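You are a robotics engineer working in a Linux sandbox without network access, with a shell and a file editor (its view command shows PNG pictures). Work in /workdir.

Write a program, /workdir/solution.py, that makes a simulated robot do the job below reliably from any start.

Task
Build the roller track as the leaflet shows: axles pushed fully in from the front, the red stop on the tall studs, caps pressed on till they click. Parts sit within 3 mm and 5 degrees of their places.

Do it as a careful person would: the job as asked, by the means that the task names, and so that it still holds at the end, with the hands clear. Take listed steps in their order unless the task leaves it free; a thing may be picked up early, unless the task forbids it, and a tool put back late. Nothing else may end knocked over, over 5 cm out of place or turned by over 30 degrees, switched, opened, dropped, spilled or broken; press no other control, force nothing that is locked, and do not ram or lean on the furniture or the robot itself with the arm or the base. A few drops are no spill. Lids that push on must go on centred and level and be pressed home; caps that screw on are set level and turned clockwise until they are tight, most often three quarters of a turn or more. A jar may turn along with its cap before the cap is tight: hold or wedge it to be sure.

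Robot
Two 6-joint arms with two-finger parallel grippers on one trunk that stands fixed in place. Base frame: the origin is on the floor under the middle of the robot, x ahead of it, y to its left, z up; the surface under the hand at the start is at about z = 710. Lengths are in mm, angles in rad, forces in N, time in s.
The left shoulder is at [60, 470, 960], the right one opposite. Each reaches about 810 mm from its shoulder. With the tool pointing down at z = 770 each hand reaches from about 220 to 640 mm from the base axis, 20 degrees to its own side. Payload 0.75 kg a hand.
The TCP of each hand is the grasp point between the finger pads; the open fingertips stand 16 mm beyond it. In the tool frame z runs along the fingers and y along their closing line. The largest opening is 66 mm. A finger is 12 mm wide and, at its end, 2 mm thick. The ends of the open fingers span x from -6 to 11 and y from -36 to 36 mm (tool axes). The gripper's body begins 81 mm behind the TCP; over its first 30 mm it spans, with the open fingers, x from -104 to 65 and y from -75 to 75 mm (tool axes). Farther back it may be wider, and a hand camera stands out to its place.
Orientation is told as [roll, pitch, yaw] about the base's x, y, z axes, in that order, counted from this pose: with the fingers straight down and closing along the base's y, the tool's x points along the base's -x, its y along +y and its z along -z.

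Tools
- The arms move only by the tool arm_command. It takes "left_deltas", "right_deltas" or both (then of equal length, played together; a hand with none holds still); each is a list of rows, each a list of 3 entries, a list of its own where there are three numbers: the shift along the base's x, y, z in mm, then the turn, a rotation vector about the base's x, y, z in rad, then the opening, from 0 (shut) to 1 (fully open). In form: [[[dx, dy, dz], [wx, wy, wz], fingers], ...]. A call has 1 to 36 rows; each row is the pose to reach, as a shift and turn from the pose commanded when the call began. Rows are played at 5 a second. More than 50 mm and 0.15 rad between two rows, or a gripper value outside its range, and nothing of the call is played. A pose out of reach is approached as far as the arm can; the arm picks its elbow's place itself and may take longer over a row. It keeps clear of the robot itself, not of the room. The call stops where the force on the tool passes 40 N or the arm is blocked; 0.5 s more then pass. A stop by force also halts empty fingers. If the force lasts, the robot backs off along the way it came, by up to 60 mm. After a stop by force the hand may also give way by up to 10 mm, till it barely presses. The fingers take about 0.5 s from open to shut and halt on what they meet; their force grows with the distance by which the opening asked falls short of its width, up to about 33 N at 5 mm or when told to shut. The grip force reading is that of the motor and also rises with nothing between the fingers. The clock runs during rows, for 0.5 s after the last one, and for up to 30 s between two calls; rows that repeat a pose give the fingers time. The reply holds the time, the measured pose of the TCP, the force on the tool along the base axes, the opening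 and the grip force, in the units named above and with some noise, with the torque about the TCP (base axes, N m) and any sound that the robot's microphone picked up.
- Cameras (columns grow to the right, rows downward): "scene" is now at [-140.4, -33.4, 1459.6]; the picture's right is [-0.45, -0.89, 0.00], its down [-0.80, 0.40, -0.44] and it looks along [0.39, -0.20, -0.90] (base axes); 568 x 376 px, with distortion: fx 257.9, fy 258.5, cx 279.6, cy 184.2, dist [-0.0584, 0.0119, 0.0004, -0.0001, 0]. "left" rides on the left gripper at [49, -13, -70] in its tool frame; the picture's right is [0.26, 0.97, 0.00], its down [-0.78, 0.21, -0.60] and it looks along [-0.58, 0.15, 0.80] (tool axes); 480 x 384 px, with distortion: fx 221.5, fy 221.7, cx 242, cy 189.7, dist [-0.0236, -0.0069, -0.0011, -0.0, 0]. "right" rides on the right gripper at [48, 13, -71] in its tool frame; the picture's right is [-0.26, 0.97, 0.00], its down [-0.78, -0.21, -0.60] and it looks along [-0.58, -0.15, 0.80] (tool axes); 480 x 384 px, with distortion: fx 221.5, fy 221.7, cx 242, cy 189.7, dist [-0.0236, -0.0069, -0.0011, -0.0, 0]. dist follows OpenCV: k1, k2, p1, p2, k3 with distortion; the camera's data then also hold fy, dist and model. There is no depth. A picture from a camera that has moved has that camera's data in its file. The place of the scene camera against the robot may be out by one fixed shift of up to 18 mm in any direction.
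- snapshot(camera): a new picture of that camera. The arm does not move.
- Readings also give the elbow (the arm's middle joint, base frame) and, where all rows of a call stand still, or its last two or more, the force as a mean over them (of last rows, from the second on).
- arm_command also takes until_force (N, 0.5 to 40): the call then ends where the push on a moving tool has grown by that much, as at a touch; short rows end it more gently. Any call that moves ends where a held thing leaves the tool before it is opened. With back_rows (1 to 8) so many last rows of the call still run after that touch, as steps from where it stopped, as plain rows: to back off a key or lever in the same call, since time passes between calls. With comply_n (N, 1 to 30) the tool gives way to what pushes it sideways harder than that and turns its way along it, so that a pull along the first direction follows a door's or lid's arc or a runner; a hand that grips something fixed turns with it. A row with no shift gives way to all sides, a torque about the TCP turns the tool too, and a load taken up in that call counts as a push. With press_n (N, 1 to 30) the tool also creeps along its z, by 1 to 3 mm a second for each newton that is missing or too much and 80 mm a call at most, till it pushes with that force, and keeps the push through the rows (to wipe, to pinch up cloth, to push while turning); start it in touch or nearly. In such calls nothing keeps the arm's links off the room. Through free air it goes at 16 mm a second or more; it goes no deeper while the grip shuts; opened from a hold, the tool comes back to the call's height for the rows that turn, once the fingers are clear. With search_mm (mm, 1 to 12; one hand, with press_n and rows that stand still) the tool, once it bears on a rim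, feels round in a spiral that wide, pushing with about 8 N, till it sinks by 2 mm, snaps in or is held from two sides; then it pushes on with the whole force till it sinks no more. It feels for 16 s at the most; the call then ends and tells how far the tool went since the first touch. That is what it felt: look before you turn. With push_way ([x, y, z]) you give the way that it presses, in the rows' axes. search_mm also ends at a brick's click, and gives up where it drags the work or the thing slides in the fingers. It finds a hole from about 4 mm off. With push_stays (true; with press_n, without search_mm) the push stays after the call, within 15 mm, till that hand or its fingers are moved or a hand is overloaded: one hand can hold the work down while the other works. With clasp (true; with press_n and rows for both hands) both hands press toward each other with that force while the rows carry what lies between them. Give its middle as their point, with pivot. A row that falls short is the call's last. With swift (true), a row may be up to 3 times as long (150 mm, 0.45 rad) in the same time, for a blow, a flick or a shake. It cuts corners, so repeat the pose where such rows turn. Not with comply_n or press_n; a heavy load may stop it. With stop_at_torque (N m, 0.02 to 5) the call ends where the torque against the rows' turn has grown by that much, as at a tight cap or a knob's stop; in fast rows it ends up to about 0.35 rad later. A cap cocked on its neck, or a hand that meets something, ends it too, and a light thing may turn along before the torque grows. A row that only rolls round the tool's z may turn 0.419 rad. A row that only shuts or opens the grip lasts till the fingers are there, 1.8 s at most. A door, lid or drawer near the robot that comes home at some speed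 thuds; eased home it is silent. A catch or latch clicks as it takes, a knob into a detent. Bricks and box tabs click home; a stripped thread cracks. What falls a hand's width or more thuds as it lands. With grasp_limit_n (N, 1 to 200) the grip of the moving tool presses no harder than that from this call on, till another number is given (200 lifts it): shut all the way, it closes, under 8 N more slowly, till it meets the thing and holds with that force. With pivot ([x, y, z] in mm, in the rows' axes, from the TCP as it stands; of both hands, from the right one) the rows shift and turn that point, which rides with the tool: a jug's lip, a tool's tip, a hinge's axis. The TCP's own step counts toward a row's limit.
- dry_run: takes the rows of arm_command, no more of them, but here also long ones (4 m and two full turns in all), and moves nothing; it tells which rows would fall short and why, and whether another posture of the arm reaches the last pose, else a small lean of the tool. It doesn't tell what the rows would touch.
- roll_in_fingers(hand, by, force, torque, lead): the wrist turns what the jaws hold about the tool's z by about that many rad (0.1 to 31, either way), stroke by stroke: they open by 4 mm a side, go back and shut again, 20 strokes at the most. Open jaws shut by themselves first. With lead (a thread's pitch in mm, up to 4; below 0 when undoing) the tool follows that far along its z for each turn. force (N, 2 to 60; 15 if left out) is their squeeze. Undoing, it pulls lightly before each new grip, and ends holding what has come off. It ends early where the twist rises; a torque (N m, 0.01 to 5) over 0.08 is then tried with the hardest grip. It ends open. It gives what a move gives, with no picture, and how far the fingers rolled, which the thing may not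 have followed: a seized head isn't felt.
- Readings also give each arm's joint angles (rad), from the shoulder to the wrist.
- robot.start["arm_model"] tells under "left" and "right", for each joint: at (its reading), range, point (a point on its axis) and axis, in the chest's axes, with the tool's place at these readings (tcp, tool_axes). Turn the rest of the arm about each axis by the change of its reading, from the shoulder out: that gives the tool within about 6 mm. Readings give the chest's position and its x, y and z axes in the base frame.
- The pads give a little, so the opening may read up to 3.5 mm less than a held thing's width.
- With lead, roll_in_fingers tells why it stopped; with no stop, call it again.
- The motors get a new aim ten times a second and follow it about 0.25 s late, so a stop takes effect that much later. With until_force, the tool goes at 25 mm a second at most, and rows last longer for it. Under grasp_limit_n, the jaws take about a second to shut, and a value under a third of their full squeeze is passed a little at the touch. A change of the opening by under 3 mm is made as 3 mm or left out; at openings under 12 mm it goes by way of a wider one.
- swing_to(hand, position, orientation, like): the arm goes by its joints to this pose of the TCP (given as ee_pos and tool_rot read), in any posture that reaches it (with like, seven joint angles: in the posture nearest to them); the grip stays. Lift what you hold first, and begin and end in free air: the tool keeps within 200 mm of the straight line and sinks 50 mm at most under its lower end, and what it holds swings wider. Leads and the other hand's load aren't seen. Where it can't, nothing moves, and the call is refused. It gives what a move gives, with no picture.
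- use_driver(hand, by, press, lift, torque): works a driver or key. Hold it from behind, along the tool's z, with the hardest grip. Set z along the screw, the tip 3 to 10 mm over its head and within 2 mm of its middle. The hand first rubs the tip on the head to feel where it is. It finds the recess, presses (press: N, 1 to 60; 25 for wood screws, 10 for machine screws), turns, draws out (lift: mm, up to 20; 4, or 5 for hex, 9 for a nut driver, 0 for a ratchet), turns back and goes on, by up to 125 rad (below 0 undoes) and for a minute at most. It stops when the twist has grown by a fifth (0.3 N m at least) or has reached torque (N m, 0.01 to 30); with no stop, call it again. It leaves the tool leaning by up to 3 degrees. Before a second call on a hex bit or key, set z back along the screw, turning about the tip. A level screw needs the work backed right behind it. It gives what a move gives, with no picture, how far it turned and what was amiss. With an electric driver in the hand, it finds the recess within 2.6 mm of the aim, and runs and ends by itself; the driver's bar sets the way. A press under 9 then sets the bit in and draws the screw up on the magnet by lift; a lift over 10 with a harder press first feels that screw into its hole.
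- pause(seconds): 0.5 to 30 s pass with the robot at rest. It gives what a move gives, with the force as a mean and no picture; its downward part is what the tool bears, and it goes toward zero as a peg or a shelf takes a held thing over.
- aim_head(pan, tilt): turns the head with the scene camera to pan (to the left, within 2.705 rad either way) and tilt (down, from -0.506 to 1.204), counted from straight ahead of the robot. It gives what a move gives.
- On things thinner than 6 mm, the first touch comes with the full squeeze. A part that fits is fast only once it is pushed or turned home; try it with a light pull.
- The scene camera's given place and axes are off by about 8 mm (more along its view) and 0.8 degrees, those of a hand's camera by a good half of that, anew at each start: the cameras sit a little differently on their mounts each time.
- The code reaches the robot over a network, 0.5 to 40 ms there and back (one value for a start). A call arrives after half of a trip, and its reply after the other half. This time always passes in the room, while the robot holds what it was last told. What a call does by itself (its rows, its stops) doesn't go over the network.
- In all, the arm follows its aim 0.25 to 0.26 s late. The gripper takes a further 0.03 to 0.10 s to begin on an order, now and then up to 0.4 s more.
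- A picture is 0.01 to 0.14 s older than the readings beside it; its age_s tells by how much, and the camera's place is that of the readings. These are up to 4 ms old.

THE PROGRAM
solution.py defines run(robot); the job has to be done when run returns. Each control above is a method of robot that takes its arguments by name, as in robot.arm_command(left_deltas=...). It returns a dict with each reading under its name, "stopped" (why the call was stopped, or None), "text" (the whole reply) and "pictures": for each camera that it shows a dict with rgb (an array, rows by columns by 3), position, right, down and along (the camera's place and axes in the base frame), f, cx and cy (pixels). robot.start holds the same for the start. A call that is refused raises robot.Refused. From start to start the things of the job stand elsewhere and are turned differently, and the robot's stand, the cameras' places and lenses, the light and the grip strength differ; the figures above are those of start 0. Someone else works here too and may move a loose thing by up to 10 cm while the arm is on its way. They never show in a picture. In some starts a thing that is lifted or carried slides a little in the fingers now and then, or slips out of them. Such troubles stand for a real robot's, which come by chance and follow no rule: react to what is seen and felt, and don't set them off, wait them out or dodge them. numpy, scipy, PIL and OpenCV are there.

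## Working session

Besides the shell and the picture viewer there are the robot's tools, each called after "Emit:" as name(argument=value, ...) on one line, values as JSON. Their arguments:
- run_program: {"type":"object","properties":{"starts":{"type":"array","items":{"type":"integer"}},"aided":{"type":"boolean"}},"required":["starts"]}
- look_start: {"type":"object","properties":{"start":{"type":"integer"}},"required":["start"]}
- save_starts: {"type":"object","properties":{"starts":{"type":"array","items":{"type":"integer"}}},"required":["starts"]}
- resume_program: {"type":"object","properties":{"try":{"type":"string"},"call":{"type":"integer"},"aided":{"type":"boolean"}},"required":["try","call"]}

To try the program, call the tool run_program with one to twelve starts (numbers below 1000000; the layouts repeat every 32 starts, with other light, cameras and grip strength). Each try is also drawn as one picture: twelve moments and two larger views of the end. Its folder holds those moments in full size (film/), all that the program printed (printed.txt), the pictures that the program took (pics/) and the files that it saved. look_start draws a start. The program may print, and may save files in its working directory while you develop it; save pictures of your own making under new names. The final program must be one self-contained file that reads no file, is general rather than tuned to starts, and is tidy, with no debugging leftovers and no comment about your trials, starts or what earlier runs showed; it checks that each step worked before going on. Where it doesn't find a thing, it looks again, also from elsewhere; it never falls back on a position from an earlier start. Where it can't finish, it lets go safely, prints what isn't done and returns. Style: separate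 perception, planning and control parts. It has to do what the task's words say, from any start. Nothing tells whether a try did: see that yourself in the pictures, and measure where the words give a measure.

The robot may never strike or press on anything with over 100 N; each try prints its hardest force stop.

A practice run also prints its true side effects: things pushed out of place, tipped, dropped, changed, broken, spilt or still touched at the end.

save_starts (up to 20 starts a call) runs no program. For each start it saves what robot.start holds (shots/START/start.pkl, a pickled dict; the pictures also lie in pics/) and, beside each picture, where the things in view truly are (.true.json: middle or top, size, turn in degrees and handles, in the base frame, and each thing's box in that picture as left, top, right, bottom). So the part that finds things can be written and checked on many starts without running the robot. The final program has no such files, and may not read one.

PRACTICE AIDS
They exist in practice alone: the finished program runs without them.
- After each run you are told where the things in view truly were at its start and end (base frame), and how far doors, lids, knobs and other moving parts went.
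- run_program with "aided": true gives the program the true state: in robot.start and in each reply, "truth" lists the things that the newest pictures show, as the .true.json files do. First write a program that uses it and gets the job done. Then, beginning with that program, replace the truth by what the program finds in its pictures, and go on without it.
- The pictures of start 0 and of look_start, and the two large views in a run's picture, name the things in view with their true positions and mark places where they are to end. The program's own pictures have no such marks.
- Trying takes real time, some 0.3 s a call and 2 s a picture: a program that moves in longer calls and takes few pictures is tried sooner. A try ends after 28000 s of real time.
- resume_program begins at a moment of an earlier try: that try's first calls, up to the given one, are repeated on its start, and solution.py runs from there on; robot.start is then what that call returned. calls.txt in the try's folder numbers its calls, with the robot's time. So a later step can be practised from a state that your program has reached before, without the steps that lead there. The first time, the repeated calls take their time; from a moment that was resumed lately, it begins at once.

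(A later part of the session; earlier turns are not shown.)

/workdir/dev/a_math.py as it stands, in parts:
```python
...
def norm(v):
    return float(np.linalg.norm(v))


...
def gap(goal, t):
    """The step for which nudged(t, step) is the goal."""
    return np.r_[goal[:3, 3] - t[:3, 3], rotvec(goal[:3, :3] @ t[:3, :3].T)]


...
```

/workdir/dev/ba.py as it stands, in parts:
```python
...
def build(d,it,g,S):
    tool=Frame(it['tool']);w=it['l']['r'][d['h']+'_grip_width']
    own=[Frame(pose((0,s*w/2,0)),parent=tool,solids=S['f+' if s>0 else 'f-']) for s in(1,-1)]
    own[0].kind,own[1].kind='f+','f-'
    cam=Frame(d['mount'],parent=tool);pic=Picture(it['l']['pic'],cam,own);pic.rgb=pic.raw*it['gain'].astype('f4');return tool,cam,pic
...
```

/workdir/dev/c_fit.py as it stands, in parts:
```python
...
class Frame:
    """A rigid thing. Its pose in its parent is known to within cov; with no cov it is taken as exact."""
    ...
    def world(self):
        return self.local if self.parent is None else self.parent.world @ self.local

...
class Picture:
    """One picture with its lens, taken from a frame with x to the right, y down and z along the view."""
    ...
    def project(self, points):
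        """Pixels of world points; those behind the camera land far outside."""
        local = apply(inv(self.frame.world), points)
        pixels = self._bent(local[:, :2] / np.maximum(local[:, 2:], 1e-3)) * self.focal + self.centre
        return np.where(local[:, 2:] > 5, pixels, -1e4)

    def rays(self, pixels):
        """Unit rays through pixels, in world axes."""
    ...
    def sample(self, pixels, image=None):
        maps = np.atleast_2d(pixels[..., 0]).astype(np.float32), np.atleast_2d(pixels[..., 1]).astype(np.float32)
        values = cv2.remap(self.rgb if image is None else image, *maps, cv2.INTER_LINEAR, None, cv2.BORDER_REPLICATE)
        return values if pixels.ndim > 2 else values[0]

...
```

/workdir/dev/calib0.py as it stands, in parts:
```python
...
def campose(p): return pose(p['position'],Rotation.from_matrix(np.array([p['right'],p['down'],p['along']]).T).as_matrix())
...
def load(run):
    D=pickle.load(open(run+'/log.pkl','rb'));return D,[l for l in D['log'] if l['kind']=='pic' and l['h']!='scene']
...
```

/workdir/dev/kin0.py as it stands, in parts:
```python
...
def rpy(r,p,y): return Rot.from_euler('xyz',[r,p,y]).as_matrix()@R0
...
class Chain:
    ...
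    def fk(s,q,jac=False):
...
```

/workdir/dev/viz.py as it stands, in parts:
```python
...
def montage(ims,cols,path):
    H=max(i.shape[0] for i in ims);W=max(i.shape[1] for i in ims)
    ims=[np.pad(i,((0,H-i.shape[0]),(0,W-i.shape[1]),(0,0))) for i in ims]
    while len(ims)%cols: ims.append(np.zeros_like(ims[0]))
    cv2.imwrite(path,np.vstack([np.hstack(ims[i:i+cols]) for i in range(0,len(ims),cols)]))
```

View /workdir/tmp/m1.png

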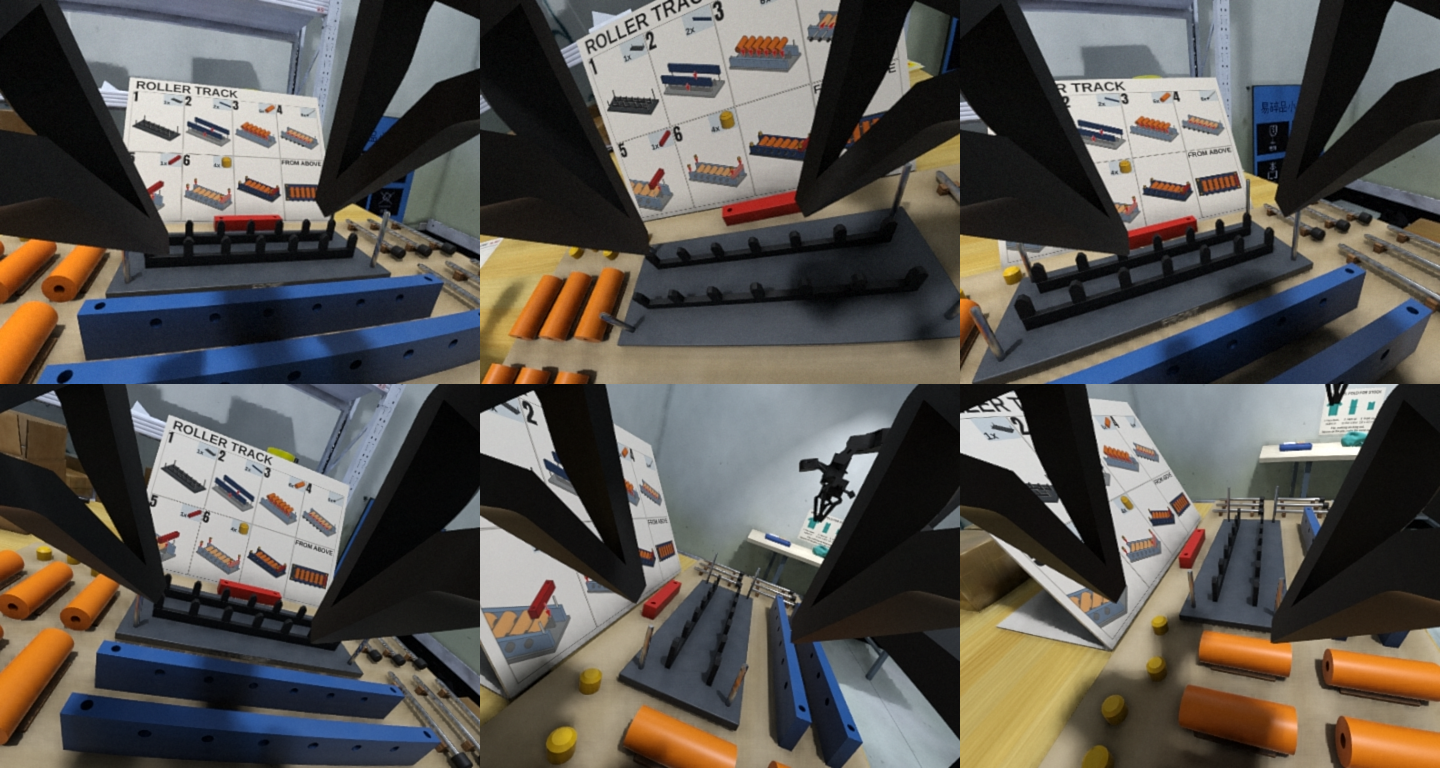

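```bash
cd /workdir; cat > tmp/leaf2.py <<'E'
import sys,pickle;sys.path.insert(0,'/workdir/dev')
from c_fit import *
L=pickle.load(open('tmp/leaf.pkl','rb'));P=[Picture(p,Frame(T)) for p,T in L]
def tri(obs):
    A=np.zeros((3,3));b=np.zeros(3)
    for x,y in obs:
        i=x//480+3*(y//384);u=np.array([[479-x%480,383-y%384]]);d=P[i].rays(u)[0];M=np.eye(3)-np.outer(d,d);A+=M;b+=M@P[i].frame.world[:3,3]
    return np.linalg.solve(A,b).round(0)
print(tri([(130,77),(577,41),(167,415)]),tri([(318,97),(1216,78),(341,478),(1127,402)]),tri([(1114,650),(508,702)]))
d=P[5].rays([[479-(1114-960),383-(650-384)],[479-(997-960),383-(627-384)]]);e=P[5].frame.world[:3,3];print(e+d*((-12-e[2])/d[:,2:]))
E
python tmp/leaf2.py
cat > tmp/top.py <<'E'
import sys;sys.path.insert(0,'/workdir/dev')
from calib0 import *
import json
ims=[]
for s,o in((0,(468,-255)),(10,(468,-55)),(19,(518,-104)),(2,(418,-255)),(21,(518,-155)),(1,(418,-104))):
    st=pickle.load(open(f'shots/{s}/start.pkl','rb'));p=st['pictures']['scene'];pic=Picture(p,Frame(campose(p)))
    g=np.mgrid[500:-500:-2,750:-550:-2];P=np.stack([g[0]+o[0],g[1]+o[1],g[0]*0+715],-1).astype(float)
    px=pic.project(P.reshape(-1,3)).reshape(*P.shape[:2],2);im=pic.sample(px)[...,::-1].astype('u1');im=cv2.resize(im,None,fx=.8,fy=.8);ims.append(im);print(st['head pan, tilt'],p['position'])
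montage(ims,3,'tmp/m1.png')
E
python tmp/top.py
```

```text
[283. 212. 254.] [ 273. -201.  254.] [104. 229.  23.]
[[128.74574386 207.50519466 -12.        ]
 [321.73110795 210.16569396 -12.        ]]
[-0.464, 1.115] [-140.4  -33.4 1459.6]
[0.171, 0.972] [-120.9   14.9 1471.2]
[-0.318, 1.052] [-130.6  -25.1 1464.4]
[-0.319, 0.845] [-114.6  -30.5 1483. ]
[-0.215, 0.899] [-115.8  -19.8 1477.8]
[0.026, 1.108] [-131.7    2.  1460.1]
```

View /workdir/tmp/m1.png

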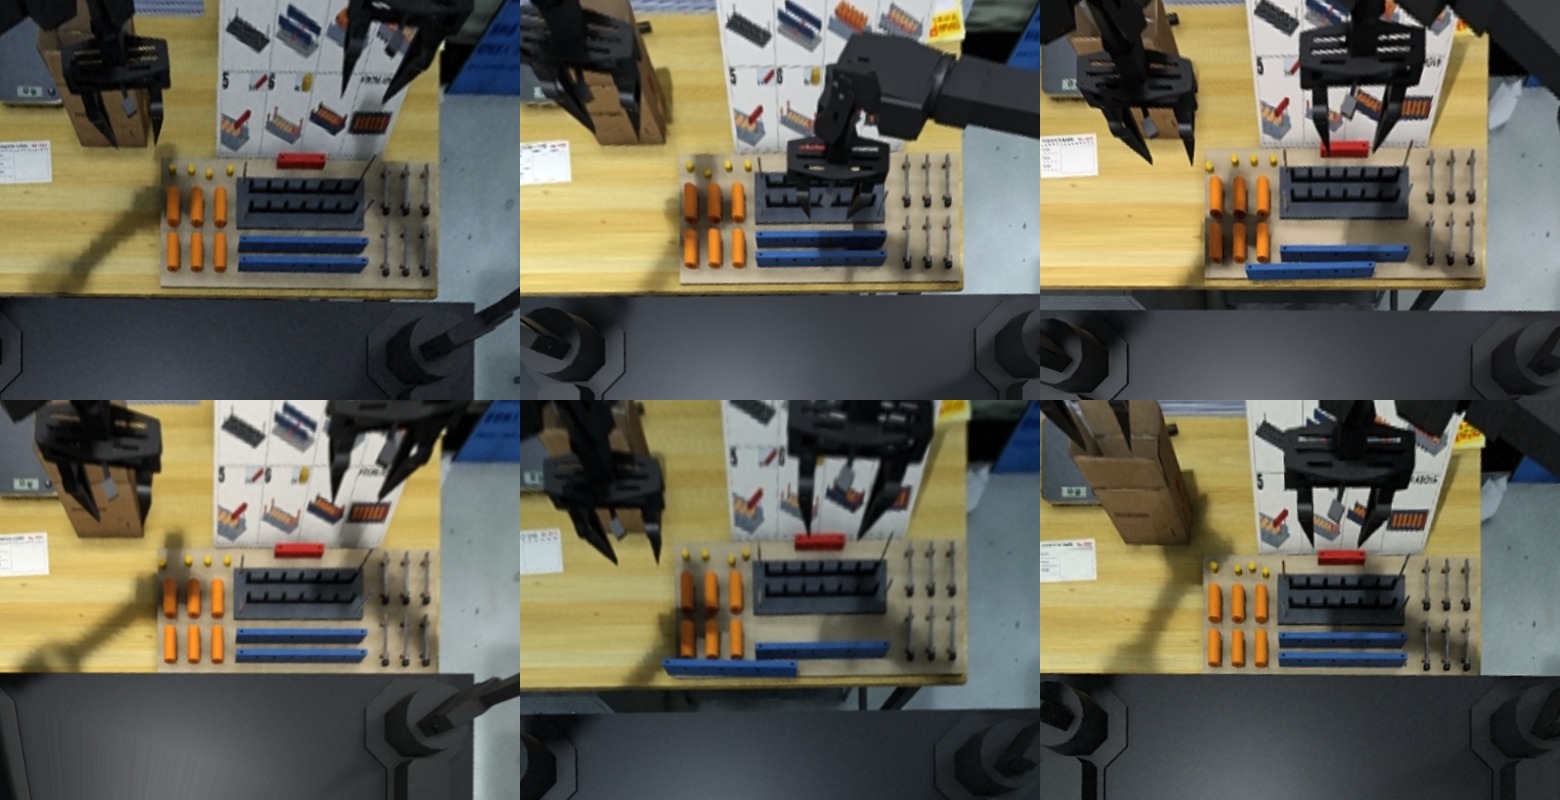

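```bash
cd /workdir; mkdir -p src; cp dev/a_math.py dev/b_solids.py src/
cat > src/d_chain.py <<'E'
from a_math import *

JOINTS = [0, 1, 3, 4, 5, 6]


def turns(axis, angles):
    """Rotation matrices about the y (1) or z (2) axis, for an array of angles."""
    i, j = (axis + 1) % 3, (axis + 2) % 3
    r = np.zeros(np.shape(angles) + (3, 3))
    r[..., axis, axis] = 1
    r[..., i, i] = r[..., j, j] = np.cos(angles)
    r[..., j, i] = np.sin(angles)
    r[..., i, j] = -r[..., j, i]
    return r


class Chain:
    """Kinematics of an arm with waist, shoulder, elbow and a roll-pitch-roll wrist, in the base frame."""

    AXES = (2, 1, 1, 2, 1, 2)

    def __init__(self, model, chest):
        at, points, axes = (np.array(model[key])[JOINTS] for key in ("at", "point", "axis"))
        tool = pose(model["tcp"] + chest, Rotation.from_matrix(np.array(model["tool_axes"]).T).as_matrix())
        corners = np.vstack([points[[1, 2, 4]] + chest, tool[:3, 3]])
        self.shoulder, self.lengths = corners[0], np.linalg.norm(np.diff(corners, axis=0), axis=1)
        self.limits = np.array(model["range"])[JOINTS]
        self.signs, self.zeros = np.ones(6), np.zeros(6)
        angles = self._angles(tool)
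        self.signs = np.sign((self.links(angles)[1] * axes).sum(1))
        self.zeros = angles - self.signs * at

    def links(self, q):
        """For one or many postures: shoulder, elbow, wrist and TCP; the joints' axes; the tool's rotation."""
        angles = self.signs * np.asarray(q) + self.zeros
        r, axes, directions = np.eye(3), [], []
        for k, axis in enumerate(self.AXES):
            r = r @ turns(axis, angles[..., k])
            axes.append(r[..., axis] * self.signs[k])
            if axis == 1:
                directions.append(r[..., 2])
        steps = np.stack([0 * directions[0]] + directions, -2) * np.r_[0, self.lengths][:, None]
        return self.shoulder + steps.cumsum(-2), np.stack(axes, -2), r

    def pose(self, q):
        corners, _, r = self.links(q)
        return pose(corners[3], r)

    def jacobian(self, q):
        corners, axes, _ = self.links(q)
        return np.vstack([np.cross(axes, corners[3] - corners[[0, 0, 1, 2, 2, 2]]).T, axes.T])

    def loads(self, q):
        """The torque that the arm's own weight puts on each joint, roughly, in N m."""
        corners, axes, _ = self.links(q)
        middles = (corners[:-1] + corners[1:]) / 2
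        moments = [np.cross((middles[k:] - corners[k]).sum(0), -0.008 * Z) for k in (0, 0, 1, 2, 2, 2)]
        return (np.array(moments) * axes).sum(1)

    def _angles(self, tool):
        upper, fore, hand = self.lengths
        wrist = tool[:3, 3] - hand * tool[:3, 2] - self.shoulder
        cosine = (wrist @ wrist - upper ** 2 - fore ** 2) / (2 * upper * fore)
        if abs(cosine) > 1:
            return None
        waist, elbow = np.arctan2(wrist[1], wrist[0]), np.arccos(cosine)
        lift = np.arctan2(norm(wrist[:2]), wrist[2]) - np.arctan2(fore * np.sin(elbow), upper + fore * cosine)
        r = (turns(2, waist) @ turns(1, lift + elbow)).T @ tool[:3, :3]
        return np.array([waist, lift, elbow, np.arctan2(r[1, 2], r[0, 2]), np.arccos(np.clip(r[2, 2], -1, 1)),
                         np.arctan2(r[2, 1], -r[2, 0])])

    def solve(self, tool):
        """The posture with the elbow up and the wrist bent down that gives this pose; None out of reach."""
        angles = self._angles(tool)
        if angles is not None:
            return (self.signs * (angles - self.zeros) + np.pi) % (2 * np.pi) - np.pi
        return None
E
cat > tmp/t1.py <<'E'
import sys,pickle,time;sys.path[:0]=['/workdir/src','/workdir/dev']
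from d_chain import *
import kin0
np.set_printoptions(precision=3,suppress=True,linewidth=200)
for s in(0,7):
  st=pickle.load(open(f'shots/{s}/start.pkl','rb'))
  for h in('left','right'):
    c=Chain(st['arm_model'][h],np.array([0,0,960.]));o=kin0.Chain(st,h);print(c.signs,c.zeros,c.lengths,c.shoulder)
    q=np.array([.3,.6,.9,.5,.8,-2.]);p,R,J,_=o.fk(q,True);print(gap(c.pose(q),pose(p,R)),np.abs(J-c.jacobian(q)).max(),c.solve(c.pose(q)),c.loads(q))
t=time.time();[c.solve(c.pose(q)) for i in range(1000)];print(time.time()-t)
E
python tmp/t1.py
cat > solution.py <<'E'
import sys,pickle;sys.path[:0]=['/workdir/src','/workdir/dev']
from d_chain import *
import kin0
np.set_printoptions(precision=1,suppress=True,linewidth=200)
LOG=[]
def run(robot):
    st=robot.start;h='right';ch=Chain(st['arm_model'][h],np.array([0,0,960.]));S=dict(g=1);rng=np.random.default_rng(1)
    def log(r,tag):
        q=np.array(r[h+'_joint angles'])[JOINTS];LOG.append(dict(tag=tag,qc=S['qc'].copy(),q=q,r={k:v for k,v in r.items() if k!='truth'}));return r
    def rows(qs):
        T=ch.pose(S['qc']);return [[list(e[:3]),list(e[3:]),S['g']] for e in(gap(ch.pose(q),T) for q in qs)]
    def play(qs,tag,**kw):
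        r=robot.arm_command(right_deltas=rows(qs),**kw);S['qc']=np.array(qs[-1]);return log(r,tag)
    def to(q,tag,hold=0,n=None):
        n=n or int(np.abs(q-S['qc']).sum()/0.1)+1;qs=[S['qc']+(q-S['qc'])*k/n for k in range(1,n+1)]+[q]*hold
        for i in range(0,len(qs),36): r=play(qs[i:i+36],tag)
        return r
    def sync(p,o=(0,0,0)):
        r=robot.swing_to(hand=h,position=list(p),orientation=list(o));S['qc']=ch.solve(pose(p,kin0.rpy(*o)));log(r,'swing')
    robot.swing_to(hand='left',position=[330,300,1000],orientation=[0,0,0])
    sync([400,-250,950.])
    T0=ch.pose(S['qc'])
    for yaw in(0,1.57,-2.4):
      for z in(765,800,830,860):
        out=[]
        for x in range(280,150,-10):
            e=gap(pose([400,-250,z],kin0.rpy(0,0,yaw)),T0);e2=gap(pose([x,-250,z],kin0.rpy(0,0,yaw)),T0)
            t=robot.dry_run(right_deltas=[[list(e[:3]),list(e[3:]),0.3],[list(e2[:3]),list(e2[3:]),0.3]])['text']
            if 'every row' not in t: print(yaw,z,x,t);break
    for p,pitch in(([400,-200,900],0),([500,-100,880],0),([300,-400,880],0),([520,-30,860],-0.4)):
        q0=ch.solve(pose(p,kin0.rpy(-pitch*.6,pitch,0)));to(q0,'arrive',1)
        for i in range(10):
            s=rng.choice([-1,1],6);q=q0+s*np.array([.015,.035,.02,.03,.03,.03]);to(q,'big',n=2);log(robot.pause(seconds=0.5),'wait')
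            for k in range(3): q=q+s*.003;to(q,'small')
    S['g']=0
    for p in([300,-420],[505,-150]):
        at=lambda z:ch.solve(pose([p[0],p[1],z],kin0.rpy(0,0,0)))
        to(at(880),'up');to(at(790),'above',2);z=790;LOG.append(dict(tag='pic',pic=robot.snapshot(camera=h)['pictures'][h]))
        for i in range(40):
            z-=3;r=to(at(z),'press',2)
            if r['stopped'] or r[h+'_mean force'][2]>30: break
        LOG.append(dict(tag='pic',pic=robot.snapshot(camera=h)['pictures'][h]));print(r['text'])
        if r['stopped']: S['qc']=LOG[-2]['q']
        z=ch.pose(S['qc'])[2,3]
        while z<770: z+=5;to(at(z),'lift',2)
        to(at(880),'up');sync([p[0],p[1],900.])
    pickle.dump(dict(log=LOG,start=st),open('log.pkl','wb'))
E
```

```text
[-1.  1.  1. -1.  1. -1.] [-0.     0.195 -0.195  0.001 -0.001 -0.001] [305.929 299.953 199.727] [ 60. 470. 960.]
[-0.013  0.15  -0.057  0.001 -0.001  0.001] 0.23579739026469326 [ 0.3  0.6  0.9  0.5  0.8 -2. ] [ 0.     8.551  4.182 -0.274  0.528  0.   ]
[1. 1. 1. 1. 1. 1.] [ 0.     0.196 -0.196 -0.    -0.001  0.001] [305.847 300.023 199.713] [  60. -470.  960.]
[ 0.156 -0.018  0.162 -0.001 -0.001 -0.001] 0.1902412533007123 [ 0.3  0.6  0.9  0.5  0.8 -2. ] [ 0.     8.552  4.182 -0.274  0.528 -0.   ]
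[-1.  1.  1. -1.  1. -1.] [-0.     0.196 -0.196  0.001 -0.001 -0.001] [305.876 299.971 199.818] [ 60. 470. 960.]
[ 0.084  0.088  0.04   0.001 -0.001  0.001] 0.2000306284215867 [ 0.3  0.6  0.9  0.5  0.8 -2. ] [ 0.     8.552  4.182 -0.274  0.528  0.   ]
[1. 1. 1. 1. 1. 1.] [ 0.     0.196 -0.195 -0.001 -0.001  0.001] [305.889 300.007 199.713] [  60. -470.  960.]
[ 0.155 -0.155  0.1   -0.001 -0.001 -0.001] 0.2751194535720174 [ 0.3  0.6  0.9  0.5  0.8 -2. ] [ 0.     8.552  4.182 -0.274  0.528  0.   ]
0.07902359962463379
```

```bash
cd /workdir; sed -i 's/\[300,-420\],\[505,-150\]/[310,-340],[516,-134]/' solution.py
```

```text
(no output)
```

Emit:
run_program(starts=[12,18], aided=true)

```text
start 12: the program ran to its end; ended at 274 s after 349 calls; force stops 1, the hardest at 40 N; side effects: none; picture: runs/008_start12/film.png
truly, at the start (base frame, mm): blue side rail middle [308.0, -155.0, 743.0], turned -90.0 degrees; blue side rail middle [356.0, -155.0, 743.0], turned -90.0 degrees; orange roller middle [339.0, 161.0, 737.0], turned -90.0 degrees; headed axle middle [354.0, -370.0, 734.0], turned -90.0 degrees; orange roller middle [339.0, 103.0, 737.0], turned -90.0 degrees; headed axle middle [354.0, -420.0, 734.0], turned -90.0 degrees; orange roller middle [339.0, 45.0, 737.0], turned -90.0 degrees; headed axle middle [354.0, -470.0, 734.0], turned -90.0 degrees; orange roller middle [451.0, 161.0, 737.0], turned -90.0 degrees; headed axle middle [506.0, -370.0, 734.0], turned -90.0 degrees; orange roller middle [451.0, 103.0, 737.0], turned -90.0 degrees; headed axle middle [506.0, -420.0, 734.0], turned -90.0 degrees; orange roller middle [451.0, 45.0, 737.0], turned -90.0 degrees; headed axle middle [506.0, -470.0, 734.0],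 turned -90.0 degrees; red end stop middle [571.0, -155.0, 733.0], turned -90.0 degrees; yellow stud cap middle [549.0, 165.0, 730.0], turned -90.0 degrees
truly, at the end (base frame, mm): blue side rail middle [309.0, -155.0, 743.0], turned -90.0 degrees; blue side rail middle [357.0, -155.0, 743.0], turned -90.0 degrees; orange roller middle [339.0, 161.0, 737.0], turned -90.0 degrees; headed axle middle [354.0, -369.0, 734.0], turned -90.0 degrees; orange roller middle [339.0, 103.0, 737.0], turned -90.0 degrees; headed axle middle [354.0, -419.0, 734.0], turned -90.0 degrees; orange roller middle [339.0, 45.0, 737.0], turned -90.0 degrees; headed axle middle [354.0, -469.0, 734.0], turned -90.0 degrees; orange roller middle [451.0, 161.0, 737.0], turned -90.0 degrees; headed axle middle [506.0, -369.0, 734.0], turned -90.0 degrees; orange roller middle [451.0, 103.0, 737.0], turned -90.0 degrees; headed axle middle [506.0, -419.0, 734.0], turned -90.0 degrees; orange roller middle [451.0, 45.0, 737.0], turned -90.0 degrees; headed axle middle [506.0, -469.0, 734.0], turned -90.0 degrees; red end stop middle [572.0, -155.0, 733.0], turned -90.0 degrees; yellow stud cap middle [549.0, 165.0, 730.0], turned -90.0 degrees
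bout the base axes)
-2.4 830 280 right hand would fall short: row 2 (row 2: joint 6 at its end (1 is at the shoulder); short by 42.0 mm and 0.017 rad; no clear posture reaches the last pose from here; it does with the tool turned by [0.192, 0.175, 0.0] rad about the base axes)
-2.4 860 280 right hand would fall short: row 2 (row 2: joint 6 at its end (1 is at the shoulder); short by 51.0 mm and 0.0 rad; no clear posture reaches the last pose from here; it does with the tool turned by [0.192, 0.175, 0.0] rad about the base axes)
time: 222.8
left_ee_pos: [329.0, 300.5, 994.9]
left_tool_rot: [0.009, 0.012, 0.002]
left_contact_force: [0.3, 0.1, 0.1]
left_mean force: [-0.06, 0.18, -0.12]
left_moment: [-0.03, 0.04, -0.02]
left_grip_width: 66.0
left_finger_force: 0.1
left_joint angles: [0.562, -0.099, 0.0, 1.906, 0.0, 1.353, 0.564]
left_elbow: [85.1, 453.9, 1264.0]
right_ee_pos: [308.4, -340.5, 738.0]
right_tool_rot: [-0.002, 0.005, 0.0]
right_contact_force: [-7.9, -5.3, 37.4]
right_mean force: [-8.32, -5.54, 34.19]
right_moment: [-0.2, 0.63, 0.01]
right_grip_width: 0.0
right_finger_force: 17.9
right_joint angles: [0.48, 0.386, 0.0, 2.368, 0.002, 0.393, 0.476]
right_elbow: [209.0, -392.0, 1215.9]
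right joints allow a turn about the tool's z of: [2.618, -3.491]
chest position: [-0.6, 0.1, 960.1]
chest axes: [[1.0, 0.0, 0.0006], [0.0, 1.0, -0.0003], [-0.0006, 0.0003, 1.0]]
head pan, tilt: [-0.086, 1.108]
time: 267.4
left_ee_pos: [329.0, 300.6, 994.9]
left_tool_rot: [0.009, 0.012, 0.002]
left_contact_force: [-0.1, -0.4, -0.3]
left_mean force: [-0.08, -0.53, -0.17]
left_moment: [0.02, 0.0, 0.01]
left_grip_width: 66.0
left_finger_force: 0.0
left_joint angles: [0.562, -0.099, 0.0, 1.906, 0.0, 1.353, 0.564]
left_elbow: [85.1, 453.9, 1264.0]
right_ee_pos: [515.8, -135.9, 751.5]
right_tool_rot: [-0.003, 0.007, 0.003]
right_contact_force: [-3.6, -3.0, 0.6]
right_mean force: [-18.3, -14.09, 32.38]
right_moment: [-0.01, -0.03, -0.03]
right_grip_width: 0.0
right_finger_force: 0.1
right_joint angles: [0.632, 1.033, 0.0, 0.918, 0.002, 1.199, 0.628]
right_elbow: [292.8, -299.9, 1062.0]
right joints allow a turn about the tool's z of: [2.443, -3.665]
chest position: [0.1, 0.1, 959.9]
chest axes: [[1.0, 0.0001, 0.0], [-0.0001, 1.0, 0.0], [0.0, 0.0, 1.0]]
head pan, tilt: [-0.086, 1.108]
stops so far: 1, the hardest at 40 N
stopped in row 3 (right hand): the force on the tool passed its limit at 40 N (the readings are from after the stop); the commanded pose is now the measured one

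start 18: the program ran to its end; ended at 286 s after 361 calls; force stops 1, the hardest at 40 N; side effects: none; picture: runs/008_start18/film.png
truly, at the start (base frame, mm): blue side rail middle [308.0, -155.0, 743.0], turned -90.0 degrees; blue side rail middle [356.0, -155.0, 743.0], turned -90.0 degrees; orange roller middle [339.0, 161.0, 737.0], turned -90.0 degrees; headed axle middle [354.0, -370.0, 734.0], turned -90.0 degrees; orange roller middle [339.0, 103.0, 737.0], turned -90.0 degrees; headed axle middle [354.0, -420.0, 734.0], turned -90.0 degrees; orange roller middle [339.0, 45.0, 737.0], turned -90.0 degrees; headed axle middle [354.0, -470.0, 734.0], turned -90.0 degrees; orange roller middle [451.0, 161.0, 737.0], turned -90.0 degrees; headed axle middle [506.0, -370.0, 734.0], turned -90.0 degrees; orange roller middle [451.0, 103.0, 737.0], turned -90.0 degrees; headed axle middle [506.0, -420.0, 734.0], turned -90.0 degrees; orange roller middle [451.0, 45.0, 737.0], turned -90.0 degrees; headed axle middle [506.0, -470.0, 734.0], turned -90.0 degrees; red end stop middle [571.0, -155.0, 733.0], turned -90.0 degrees; yellow stud cap middle [549.0, 165.0, 730.0], turned -90.0 degrees
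truly, at the end (base frame, mm): blue side rail middle [309.0, -155.0, 743.0], turned -90.0 degrees; blue side rail middle [357.0, -155.0, 743.0], turned -90.0 degrees; orange roller middle [339.0, 161.0, 737.0], turned -90.0 degrees; headed axle middle [354.0, -369.0, 734.0], turned -90.0 degrees; orange roller middle [339.0, 103.0, 737.0], turned -90.0 degrees; headed axle middle [354.0, -419.0, 734.0], turned -90.0 degrees; orange roller middle [339.0, 45.0, 737.0], turned -90.0 degrees; headed axle middle [354.0, -469.0, 734.0], turned -90.0 degrees; orange roller middle [451.0, 161.0, 737.0], turned -90.0 degrees; headed axle middle [506.0, -369.0, 734.0], turned -90.0 degrees; orange roller middle [451.0, 103.0, 737.0], turned -90.0 degrees; headed axle middle [506.0, -419.0, 734.0], turned -90.0 degrees; orange roller middle [451.0, 45.0, 737.0], turned -90.0 degrees; headed axle middle [506.0, -469.0, 734.0], turned -90.0 degrees; red end stop middle [572.0, -155.0, 733.0], turned -90.0 degrees; yellow stud cap middle [549.0, 165.0, 730.0], turned -90.0 degrees
t the shoulder); short by 41.0 mm and 0.017 rad; no clear posture reaches the last pose from here; it does with the tool turned by [0.192, 0.175, 0.0] rad about the base axes)
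-2.4 830 280 right hand would fall short: row 2 (row 2: joint 6 at its end (1 is at the shoulder); short by 42.0 mm and 0.017 rad; no clear posture reaches the last pose from here; it does with the tool turned by [0.192, 0.175, 0.0] rad about the base axes)
-2.4 860 280 right hand would fall short: row 2 (row 2: joint 6 at its end (1 is at the shoulder); short by 51.0 mm and 0.017 rad; no clear posture reaches the last pose from here; it does with the tool turned by [0.192, 0.175, 0.0] rad about the base axes)
time: 222.4
left_ee_pos: [329.3, 300.4, 994.9]
left_tool_rot: [0.007, 0.016, 0.003]
left_contact_force: [0.0, -0.4, -0.5]
left_mean force: [0.19, 0.07, -0.08]
left_moment: [0.03, 0.01, 0.02]
left_grip_width: 65.9
left_finger_force: 0.0
left_joint angles: [0.56, -0.098, 0.0, 1.904, 0.002, 1.354, 0.562]
left_elbow: [84.9, 453.8, 1263.9]
right_ee_pos: [309.3, -341.0, 736.4]
right_tool_rot: [-0.003, 0.0, -0.002]
right_contact_force: [-9.5, -6.1, 38.6]
right_mean force: [-10.21, -5.54, 36.29]
right_moment: [-0.18, 0.44, 0.05]
right_grip_width: 0.0
right_finger_force: 23.9
right_joint angles: [0.48, 0.391, 0.0, 2.37, -0.009, 0.382, 0.489]
right_elbow: [210.1, -391.9, 1215.1]
right joints allow a turn about the tool's z of: [2.618, -3.491]
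chest position: [-0.5, 0.0, 959.8]
chest axes: [[1.0, 0.0, 0.0006], [0.0, 1.0, -0.0003], [-0.0006, 0.0003, 1.0]]
head pan, tilt: [-0.187, 0.937]
time: 270.8
left_ee_pos: [329.3, 300.4, 995.0]
left_tool_rot: [0.007, 0.016, 0.003]
left_contact_force: [0.5, -0.7, -0.4]
left_mean force: [0.32, -0.11, -0.11]
left_moment: [0.0, 0.01, 0.03]
left_grip_width: 65.9
left_finger_force: 0.2
left_joint angles: [0.56, -0.098, 0.0, 1.904, 0.002, 1.354, 0.562]
left_elbow: [84.9, 453.8, 1263.9]
right_ee_pos: [523.8, -128.8, 747.2]
right_tool_rot: [0.025, -0.03, -0.004]
right_contact_force: [-10.5, -8.2, 30.2]
right_mean force: [-13.12, -10.02, 30.42]
right_moment: [-0.22, 0.4, 0.01]
right_grip_width: 0.8
right_finger_force: 2.7
right_joint angles: [0.634, 1.047, 0.0, 0.904, 0.002, 1.152, 0.635]
right_elbow: [292.9, -299.0, 1058.0]
right joints allow a turn about the tool's z of: [2.269, -3.665]
chest position: [-0.7, 0.1, 960.0]
chest axes: [[1.0, 0.0, 0.0007], [0.0, 1.0, 0.0], [-0.0007, 0.0, 1.0]]
head pan, tilt: [-0.187, 0.937]
stops so far: 1, the hardest at 40 N
```

```bash
cd /workdir; grep -v -E '^(left|right|chest|head|time)' runs/008_start12/printed.txt | cut -c1-220 | head -12; cat > tmp/an8.py <<'E'
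import sys,pickle;sys.path[:0]=['/workdir/src','/workdir/dev']
from d_chain import *
np.set_printoptions(precision=1,suppress=True,linewidth=200)
for s in(12,18):
    D=pickle.load(open(f'runs/008_start{s}/log.pkl','rb'));L=[l for l in D['log'] if l['tag']!='pic'];ch=Chain(D['start']['arm_model']['right'],np.array([0,0,960.]))
    idx=[i for i,l in enumerate(L) if l['tag']=='big']
    for b in range(4):
        I=idx[b*10:b*10+10];print('posture',b,ch.loads(L[I[0]]['q']))
        S=np.array([np.sign(L[i+2]['qc']-L[i]['qc']) for i in I]);M=np.array([np.abs(L[i]['q']-L[i-1]['q'])>0.004 for i in I])
        for name,ks in(('big',[0]),('wait',[1]),('small',[2,3,4])):
            E=np.array([[(L[i+k]['qc']-L[i+k]['q'])*1e3 for k in ks] for i in I])
            print('  ',name,' | '.join('%5.1f %5.1f ±%.1f'%(E[(S[:,j]<0),:,j].mean(),E[(S[:,j]>0),:,j].mean(),np.sqrt((E[S[:,j]<0,:,j].var()+E[S[:,j]>0,:,j].var())/2)) for j in range(6)))
    for l in L:
        if l['tag'] in('above','press','lift') and s==12 or l['tag']=='press' and l['r']['right_mean force'][2]>4:
            r=l['r'];print(l['tag'],ch.pose(l['qc'])[2,3].round(1),r['right_ee_pos'],r['right_mean force'],((l['qc']-l['q'])*1e3).round(0))
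E
python tmp/an8.py
```

```text
0 765 230 right hand would fall short: row 2 (row 2: the arm would meet the robot's body; short by 4.0 mm and 0.0 rad; no clear posture reaches the last pose from here; it does with the tool turned by [-0.192, 0.192, 0.0
0 800 190 right hand would fall short: row 2 (row 2: the arm would meet the robot's body; short by 8.0 mm and 0.0 rad; no clear posture reaches the last pose from here)
0 830 180 right hand would fall short: row 2 (row 2: the arm would meet the robot's body; short by 11.0 mm and 0.0 rad; no clear posture reaches the last pose from here)
1.57 765 230 right hand would fall short: row 2 (row 2: the arm would meet the robot's body; short by 9.0 mm and 0.0 rad; no clear posture reaches the last pose from here; it does with the tool turned by [-0.192, 0.192, 
1.57 800 230 right hand would fall short: row 2 (row 2: the arm would meet the robot's body; short by 5.0 mm and 0.0 rad; no clear posture reaches the last pose from here; it does with the tool turned by [-0.192, 0.192, 
1.57 830 210 right hand would fall short: row 2 (row 2: the arm would meet the robot's body; short by 12.0 mm and 0.0 rad; no clear posture reaches the last pose from here)
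-2.4 765 280 right hand would fall short: row 2 (row 2: joint 6 at its end (1 is at the shoulder); short by 41.0 mm and 0.017 rad; no clear posture reaches the last pose from here; it does with the tool turned by [0.192,
-2.4 800 280 right hand would fall short: row 2 (row 2: joint 6 at its end (1 is at the shoulder); short by 41.0 mm and 0.017 rad; no clear posture reaches the last pose from here; it does with the tool turned by [0.192,
-2.4 830 280 right hand would fall short: row 2 (row 2: joint 6 at its end (1 is at the shoulder); short by 42.0 mm and 0.017 rad; no clear posture reaches the last pose from here; it does with the tool turned by [0.192,
-2.4 860 280 right hand would fall short: row 2 (row 2: joint 6 at its end (1 is at the shoulder); short by 51.0 mm and 0.0 rad; no clear posture reaches the last pose from here; it does with the tool turned by [0.192, 0
stops so far: 1, the hardest at 40 N
stopped in row 3 (right hand): the force on the tool passed its limit at 40 N (the readings are from after the stop); the commanded pose is now the measured one
posture 0 [ 0.   6.6  3.2 -0.  -0.  -0. ]
   big  -3.7   2.5 ±2.1 | -31.4 -10.0 ±6.4 |  -8.2   2.6 ±6.7 |  -2.1   1.6 ±2.6 |  -1.8  -0.6 ±5.9 |  -2.3  -0.3 ±3.7
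   wait  -3.1   2.1 ±1.7 | -31.4 -10.5 ±6.3 |  -7.4   2.0 ±5.6 |  -0.6   1.1 ±1.3 |  -2.1  -1.3 ±5.1 |  -2.8  -0.3 ±3.2
   small  -3.3   2.5 ±1.5 | -35.5  -7.7 ±4.3 |  -8.6   3.0 ±3.5 |  -2.7   2.6 ±2.3 |  -4.8  -0.0 ±2.5 |  -5.4   1.7 ±2.5
posture 1 [ 0.   9.2  3.6  0.  -0.  -0. ]
   big   0.1   2.0 ±3.0 | -51.5 -10.2 ±9.3 |  -2.9  -2.6 ±13.9 |  -2.2   0.4 ±3.7 |  -2.7  -2.1 ±7.3 |  -6.3  -2.9 ±3.1
   wait  -0.0   2.0 ±3.0 | -51.5 -10.7 ±8.9 |  -2.1  -3.4 ±14.6 |  -2.2  -0.6 ±3.1 |  -2.5  -2.1 ±7.4 |  -6.3  -2.8 ±2.9
   small  -3.2   2.6 ±1.8 | -54.2 -11.8 ±7.4 |   1.4  -3.8 ±10.7 |  -3.3   1.2 ±2.0 |  -3.5  -0.7 ±7.4 |  -6.3   1.2 ±2.7
posture 2 [ 0.   3.   2.8  0.  -0.  -0. ]
   big  -4.8   0.4 ±3.5 | -28.7  -1.3 ±5.5 |  -8.4  -1.6 ±5.7 |  -1.8   0.6 ±3.6 |  -6.5   3.2 ±6.3 |  -8.9   1.3 ±4.8
   wait  -4.0  -0.2 ±2.7 | -26.5  -2.3 ±5.4 |  -7.6  -2.8 ±4.8 |  -0.4  -0.0 ±2.4 |  -5.8   2.7 ±6.2 |  -8.7  -0.2 ±4.2
   small  -3.8   0.6 ±2.3 | -25.8  -1.5 ±4.2 | -11.0   0.3 ±3.3 |  -2.0   2.6 ±2.0 |  -4.0   3.7 ±3.0 |  -1.9  -0.3 ±3.9
posture 3 [0.  9.  3.7 0.1 0.3 0. ]
   big  -1.4   1.3 ±1.9 | -57.3 -12.7 ±8.1 |  -7.3   3.8 ±10.7 |  -1.7  -0.3 ±3.8 |  -5.1  -2.0 ±7.9 |  -2.3   4.5 ±4.1
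   wait  -1.4   0.8 ±1.9 | -56.3 -13.5 ±7.4 |  -6.3   2.8 ±10.9 |  -0.5  -0.1 ±3.2 |  -4.4  -3.2 ±7.1 |  -2.3   3.5 ±4.0
   small  -3.4   1.9 ±1.5 | -55.5 -11.5 ±4.5 |  -7.4   1.2 ±7.8 |  -1.1   0.1 ±2.4 |  -2.4  -1.7 ±5.5 |  -2.5  -1.6 ±2.9
above 790.0 [311.2, -340.3, 789.0] [0.91, 0.47, 2.57] [ 4. -7.  4. -1. -0.  4.]
press 787.0 [311.1, -340.4, 786.0] [0.59, 0.08, 2.79] [ 4. -6.  5. -1. -2.  4.]
press 784.0 [311.0, -340.1, 783.3] [1.11, 0.04, 2.38] [ 3. -6.  6. -1. -3.  4.]
press 781.0 [310.8, -339.5, 779.9] [0.44, -0.01, 2.41] [ 1. -7.  6. -1. -4.  3.]
press 778.0 [311.0, -339.4, 777.9] [0.81, 0.39, 2.6] [ 1. -3.  7. -1. -6.  3.]
press 775.0 [310.9, -339.5, 774.9] [0.83, 0.33, 2.63] [ 1. -3.  7. -2. -6.  3.]
press 772.0 [310.3, -339.6, 772.1] [1.29, 0.0, 2.62] [-1.  0.  4. -2. -5.  3.]
press 769.0 [309.7, -339.4, 769.1] [0.45, -0.08, 2.58] [-1. -2.  2. -2. -7.  3.]
press 766.0 [310.0, -339.8, 764.5] [0.04, 0.09, 2.51] [-1. -7.  3. -2. -3.  3.]
press 763.0 [309.5, -339.9, 761.8] [-0.33, -0.36, 2.35] [-1. -5.  3. -2. -4.  3.]
press 760.0 [309.4, -339.9, 758.3] [0.07, -0.23, 2.64] [-1. -7.  3. -2. -3.  3.]
press 757.0 [309.3, -339.9, 755.1] [0.26, -0.04, 2.97] [-1. -8.  3. -2. -2.  3.]
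press 754.0 [309.4, -339.8, 753.2] [0.41, 0.04, 2.88] [-1. -4.  3. -2. -3.  3.]
press 751.0 [308.7, -340.2, 748.4] [-0.53, -0.38, 2.57] [-1. -9.  2. -2. -2.  3.]
press 748.0 [308.7, -340.0, 745.9] [-0.5, -0.44, 2.6] [-1. -8.  2. -2. -1.  3.]
press 745.0 [308.6, -339.9, 742.9] [0.04, -0.36, 2.42] [-1. -9.  0. -2.  0.  3.]
press 742.0 [308.4, -340.2, 740.3] [0.29, -0.38, 2.72] [-3. -7. -0. -2. -1.  3.]
press 739.0 [308.2, -340.4, 738.2] [-2.03, -0.73, 11.31] [-1. -3. -1. -2. -4.  3.]
press 736.0 [308.3, -340.5, 738.1] [-4.86, -1.74, 21.62] [ -1.   8.  -2.  -2. -12.   3.]
press 733.0 [308.4, -340.5, 738.0] [-8.32, -5.54, 34.19] [ -1.  19.  -3.  -1. -21.   3.]
lift 738.0 [308.3, -340.5, 738.1] [-3.29, -2.63, 23.26] [-1.  1. -1. -1. -4.  1.]
lift 743.0 [307.4, -341.0, 738.3] [1.61, 1.01, 2.92] [ -1. -15.  -0.  -1.   8.   1.]
lift 748.0 [304.1, -342.6, 738.4] [1.82, 0.97, -3.72] [ -1. -34.   1.   1.   6.  -1.]
lift 753.0 [304.2, -342.8, 743.7] [1.79, 0.72, -4.29] [ -1. -35.   2.   1.   2.  -1.]
lift 758.0 [304.7, -342.3, 748.1] [2.71, 0.82, -4.61] [ -3. -37.  -0.   1.   8.  -1.]
lift 763.0 [304.8, -342.5, 754.3] [2.04, 1.58, -3.83] [ -1. -31.  -0.   1.   3.  -1.]
lift 768.0 [304.8, -342.5, 758.3] [2.39, 1.17, -4.6] [ -1. -33.  -0.   1.   6.  -1.]
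lift 773.0 [304.8, -342.9, 763.3] [2.4, 1.45, -4.32] [  1. -33.  -1.   1.   8.   1.]
above 790.0 [516.2, -133.5, 786.4] [1.23, 1.01, 1.58] [ -0. -17.  22.   1. -15.   0.]
press 787.0 [515.4, -133.9, 783.1] [1.36, 1.15, 2.11] [ -0. -14.  14.   1. -12.   0.]
press 784.0 [514.5, -134.7, 778.1] [-0.98, -0.49, 1.98] [ -0. -16.  12.   1. -11.   0.]
press 781.0 [515.3, -134.1, 776.6] [1.31, 0.76, 1.92] [ -0. -14.  14.   1. -10.   0.]
press 778.0 [514.9, -134.1, 772.6] [0.89, 0.71, 1.7] [ -0. -16.  12.   1.  -8.   0.]
press 775.0 [513.1, -135.6, 767.9] [1.6, 1.43, 1.28] [ -0. -11.  -3.   1.  -2.   0.]
press 772.0 [513.0, -135.7, 766.7] [-1.23, -1.24, 1.59] [-0. -8. -2.  1. -6.  0.]
press 769.0 [512.4, -136.2, 762.1] [-4.85, -3.31, 1.69] [ -0. -11.  -2.   1.  -8.   0.]
press 766.0 [513.0, -135.7, 760.3] [-2.49, -1.94, 1.83] [ -0. -10.  -1.   1.  -7.   0.]
press 763.0 [511.8, -136.6, 755.2] [-6.6, -4.98, 1.87] [ -0. -14.  -1.   1. -10.   0.]
press 760.0 [512.9, -135.4, 754.0] [-2.54, -1.9, 1.72] [ -0. -11.   1.   1.  -7.   0.]
press 757.0 [513.3, -135.2, 752.2] [-0.61, -0.72, 1.79] [-0. -8. -1.  1. -7.  0.]
press 754.0 [513.1, -135.5, 751.1] [-3.36, -2.89, 5.18] [ -0.  -4.   1.   1. -10.   0.]
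press 751.0 [513.3, -135.4, 751.0] [-4.78, -3.35, 9.46] [ -0.  -0.   0.   1. -15.   0.]
press 748.0 [513.5, -135.2, 751.0] [-6.97, -5.02, 12.5] [ -0.   5.  -0.   1. -19.   0.]
press 745.0 [513.8, -135.0, 751.2] [-10.45, -7.33, 13.74] [ -0.  11.  -1.   1. -22.   0.]
press 742.0 [515.0, -134.2, 751.0] [-6.66, -5.32, 18.11] [ -0.  17.  -2.   1. -22.   0.]
press 739.0 [515.4, -133.9, 751.0] [-12.17, -8.67, 20.64] [ -0.  22.  -1.   1. -25.   2.]
press 736.0 [515.5, -133.8, 750.9] [-13.71, -9.93, 23.33] [ -0.  28.  -2.  -1. -29.   2.]
press 733.0 [515.3, -133.8, 750.9] [-17.11, -12.5, 26.05] [ -0.  32.  -3.  -1. -34.   2.]
press 730.0 [515.4, -133.7, 750.8] [-15.35, -11.49, 29.79] [ -0.  38.  -5.  -1. -39.   2.]
press 727.0 [515.8, -135.9, 751.5] [-18.3, -14.09, 32.38] [  3.  46.  -6.  -1. -48.   6.]
lift 756.6 [515.3, -134.6, 751.2] [6.53, 3.78, 2.4] [-0. -7. -2.  3.  8.  2.]
lift 761.6 [513.8, -133.8, 751.4] [0.64, -0.19, -1.14] [ -4. -16.  -2.   3.  11.   0.]
lift 766.6 [512.4, -134.9, 751.7] [3.63, 2.48, -2.81] [ -4. -25.  -2.   3.  12.   0.]
lift 771.6 [510.9, -135.9, 752.5] [0.38, 0.35, -3.27] [ -4. -33.  -3.   3.   9.   0.]
posture 0 [ 0.   6.6  3.2 -0.  -0.  -0. ]
   big  -2.1   2.5 ±2.8 | -32.5  -7.5 ±7.3 |  -8.7  -0.5 ±6.3 |  -0.4   2.7 ±3.4 |   0.6  -1.2 ±3.5 |  -0.4  -1.0 ±3.8
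   wait  -1.1   1.9 ±2.1 | -31.8  -7.5 ±6.8 |  -7.3  -2.1 ±5.7 |   0.1   2.2 ±2.9 |   1.1  -2.2 ±2.5 |   0.4  -1.0 ±3.2
   small  -2.3   2.4 ±1.5 | -34.9  -5.9 ±4.0 |  -9.1  -0.9 ±3.6 |  -2.6   2.6 ±2.6 |  -2.7   1.1 ±2.8 |  -1.5   2.4 ±2.6
posture 1 [ 0.   9.2  3.6  0.  -0.   0. ]
   big   0.3   3.5 ±1.4 | -47.0 -12.4 ±8.6 |  -7.8  -2.7 ±14.5 |  -3.5   1.6 ±3.1 |  -1.3   2.3 ±8.7 |  -5.3  -1.9 ±3.9
   wait  -0.0   2.8 ±1.5 | -46.3 -13.6 ±7.6 |  -8.1  -1.7 ±13.4 |  -3.5   1.5 ±2.6 |  -0.7   1.1 ±8.2 |  -4.3  -1.6 ±3.3
   small  -2.5   1.9 ±1.3 | -48.7 -13.5 ±3.8 |  -3.9  -5.1 ±7.2 |  -2.8   2.9 ±1.9 |  -0.5   1.5 ±4.7 |  -7.0   1.0 ±2.2
posture 2 [ 0.   3.   2.8  0.  -0.   0. ]
   big  -2.3   2.7 ±3.0 | -26.9  -1.7 ±4.1 |  -8.8  -2.2 ±5.4 |  -1.9   1.7 ±3.0 |  -4.1   3.0 ±5.3 |  -4.2   1.6 ±3.1
   wait  -2.1   2.3 ±2.3 | -26.1  -3.5 ±3.4 |  -8.2  -2.2 ±4.8 |  -0.9   1.3 ±2.4 |  -3.7   2.0 ±4.8 |  -3.2   1.0 ±3.6
   small  -2.9   3.1 ±2.2 | -25.0  -3.6 ±2.0 | -10.1  -0.0 ±2.7 |  -2.5   4.9 ±2.5 |  -3.4   4.8 ±2.9 |  -4.5   1.4 ±3.1
posture 3 [0.  9.  3.7 0.1 0.3 0. ]
   big  -0.8   2.0 ±3.3 | -53.5 -11.1 ±5.4 |  -5.6  -0.1 ±5.1 |  -0.8  -1.2 ±4.2 |  -9.1   1.0 ±6.3 |   0.4   4.6 ±3.6
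   wait  -1.1   2.5 ±2.7 | -52.3 -12.5 ±4.7 |  -4.3  -0.4 ±4.7 |  -0.6  -1.8 ±3.1 |  -7.6  -0.4 ±6.8 |   0.8   4.6 ±3.3
   small  -1.8   2.1 ±1.4 | -53.5 -10.7 ±3.0 |  -5.3  -0.3 ±2.7 |  -2.3   0.5 ±2.4 |  -5.1   0.9 ±4.6 |  -1.7   2.9 ±3.6
press 736.0 [308.0, -341.5, 736.6] [-3.84, -1.87, 11.57] [ -1.   5.  -4.   9.  -7. -11.]
press 733.0 [308.3, -341.5, 736.5] [-8.28, -4.03, 25.67] [ -1.  14.  -5.   9. -15. -11.]
press 730.0 [309.3, -341.0, 736.4] [-10.21, -5.54, 36.29] [ -1.  25.  -6.   9. -20. -10.]
press 751.0 [513.9, -136.6, 747.8] [-3.4, -2.72, 4.29] [ 1. -3. -6.  0. -3.  0.]
press 748.0 [514.2, -136.4, 747.7] [-3.4, -2.83, 8.16] [ 1.  3. -7.  0. -6.  0.]
press 745.0 [515.3, -135.8, 747.4] [-5.23, -3.93, 11.47] [ 1.  9. -7.  0. -6.  0.]
press 742.0 [515.6, -135.5, 747.3] [-8.1, -5.99, 12.61] [  1.  12.  -6.   0. -11.   0.]
press 739.0 [516.6, -134.4, 747.4] [-3.61, -3.06, 15.82] [ 1. 18. -7. -2. -7.  0.]
press 736.0 [517.0, -134.1, 747.3] [-7.96, -5.87, 17.61] [  1.  24.  -8.  -2. -10.   0.]
press 733.0 [517.8, -134.0, 747.3] [-10.61, -7.85, 20.2] [  1.  29.  -7.  -2. -13.   0.]
press 730.0 [518.5, -133.1, 747.4] [-11.23, -8.34, 21.8] [  1.  33.  -4.  -2. -16.   0.]
press 727.0 [519.6, -132.4, 747.3] [-11.77, -9.19, 23.68] [  1.  37.  -4.  -2. -17.  -1.]
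press 724.0 [520.9, -131.2, 747.4] [-12.83, -9.36, 25.38] [  1.  41.   2.  -2. -18.  -1.]
press 721.0 [521.8, -130.4, 747.2] [-10.84, -8.15, 27.47] [  1.  46.  -0.  -2. -17.  -1.]
press 718.0 [522.5, -129.9, 747.3] [-11.71, -9.2, 29.53] [  1.  53.  -2.  -2. -17.  -1.]
press 715.0 [523.8, -128.8, 747.2] [-13.12, -10.02, 30.42] [  1.  57.   1.  -2. -18.  -1.]
```

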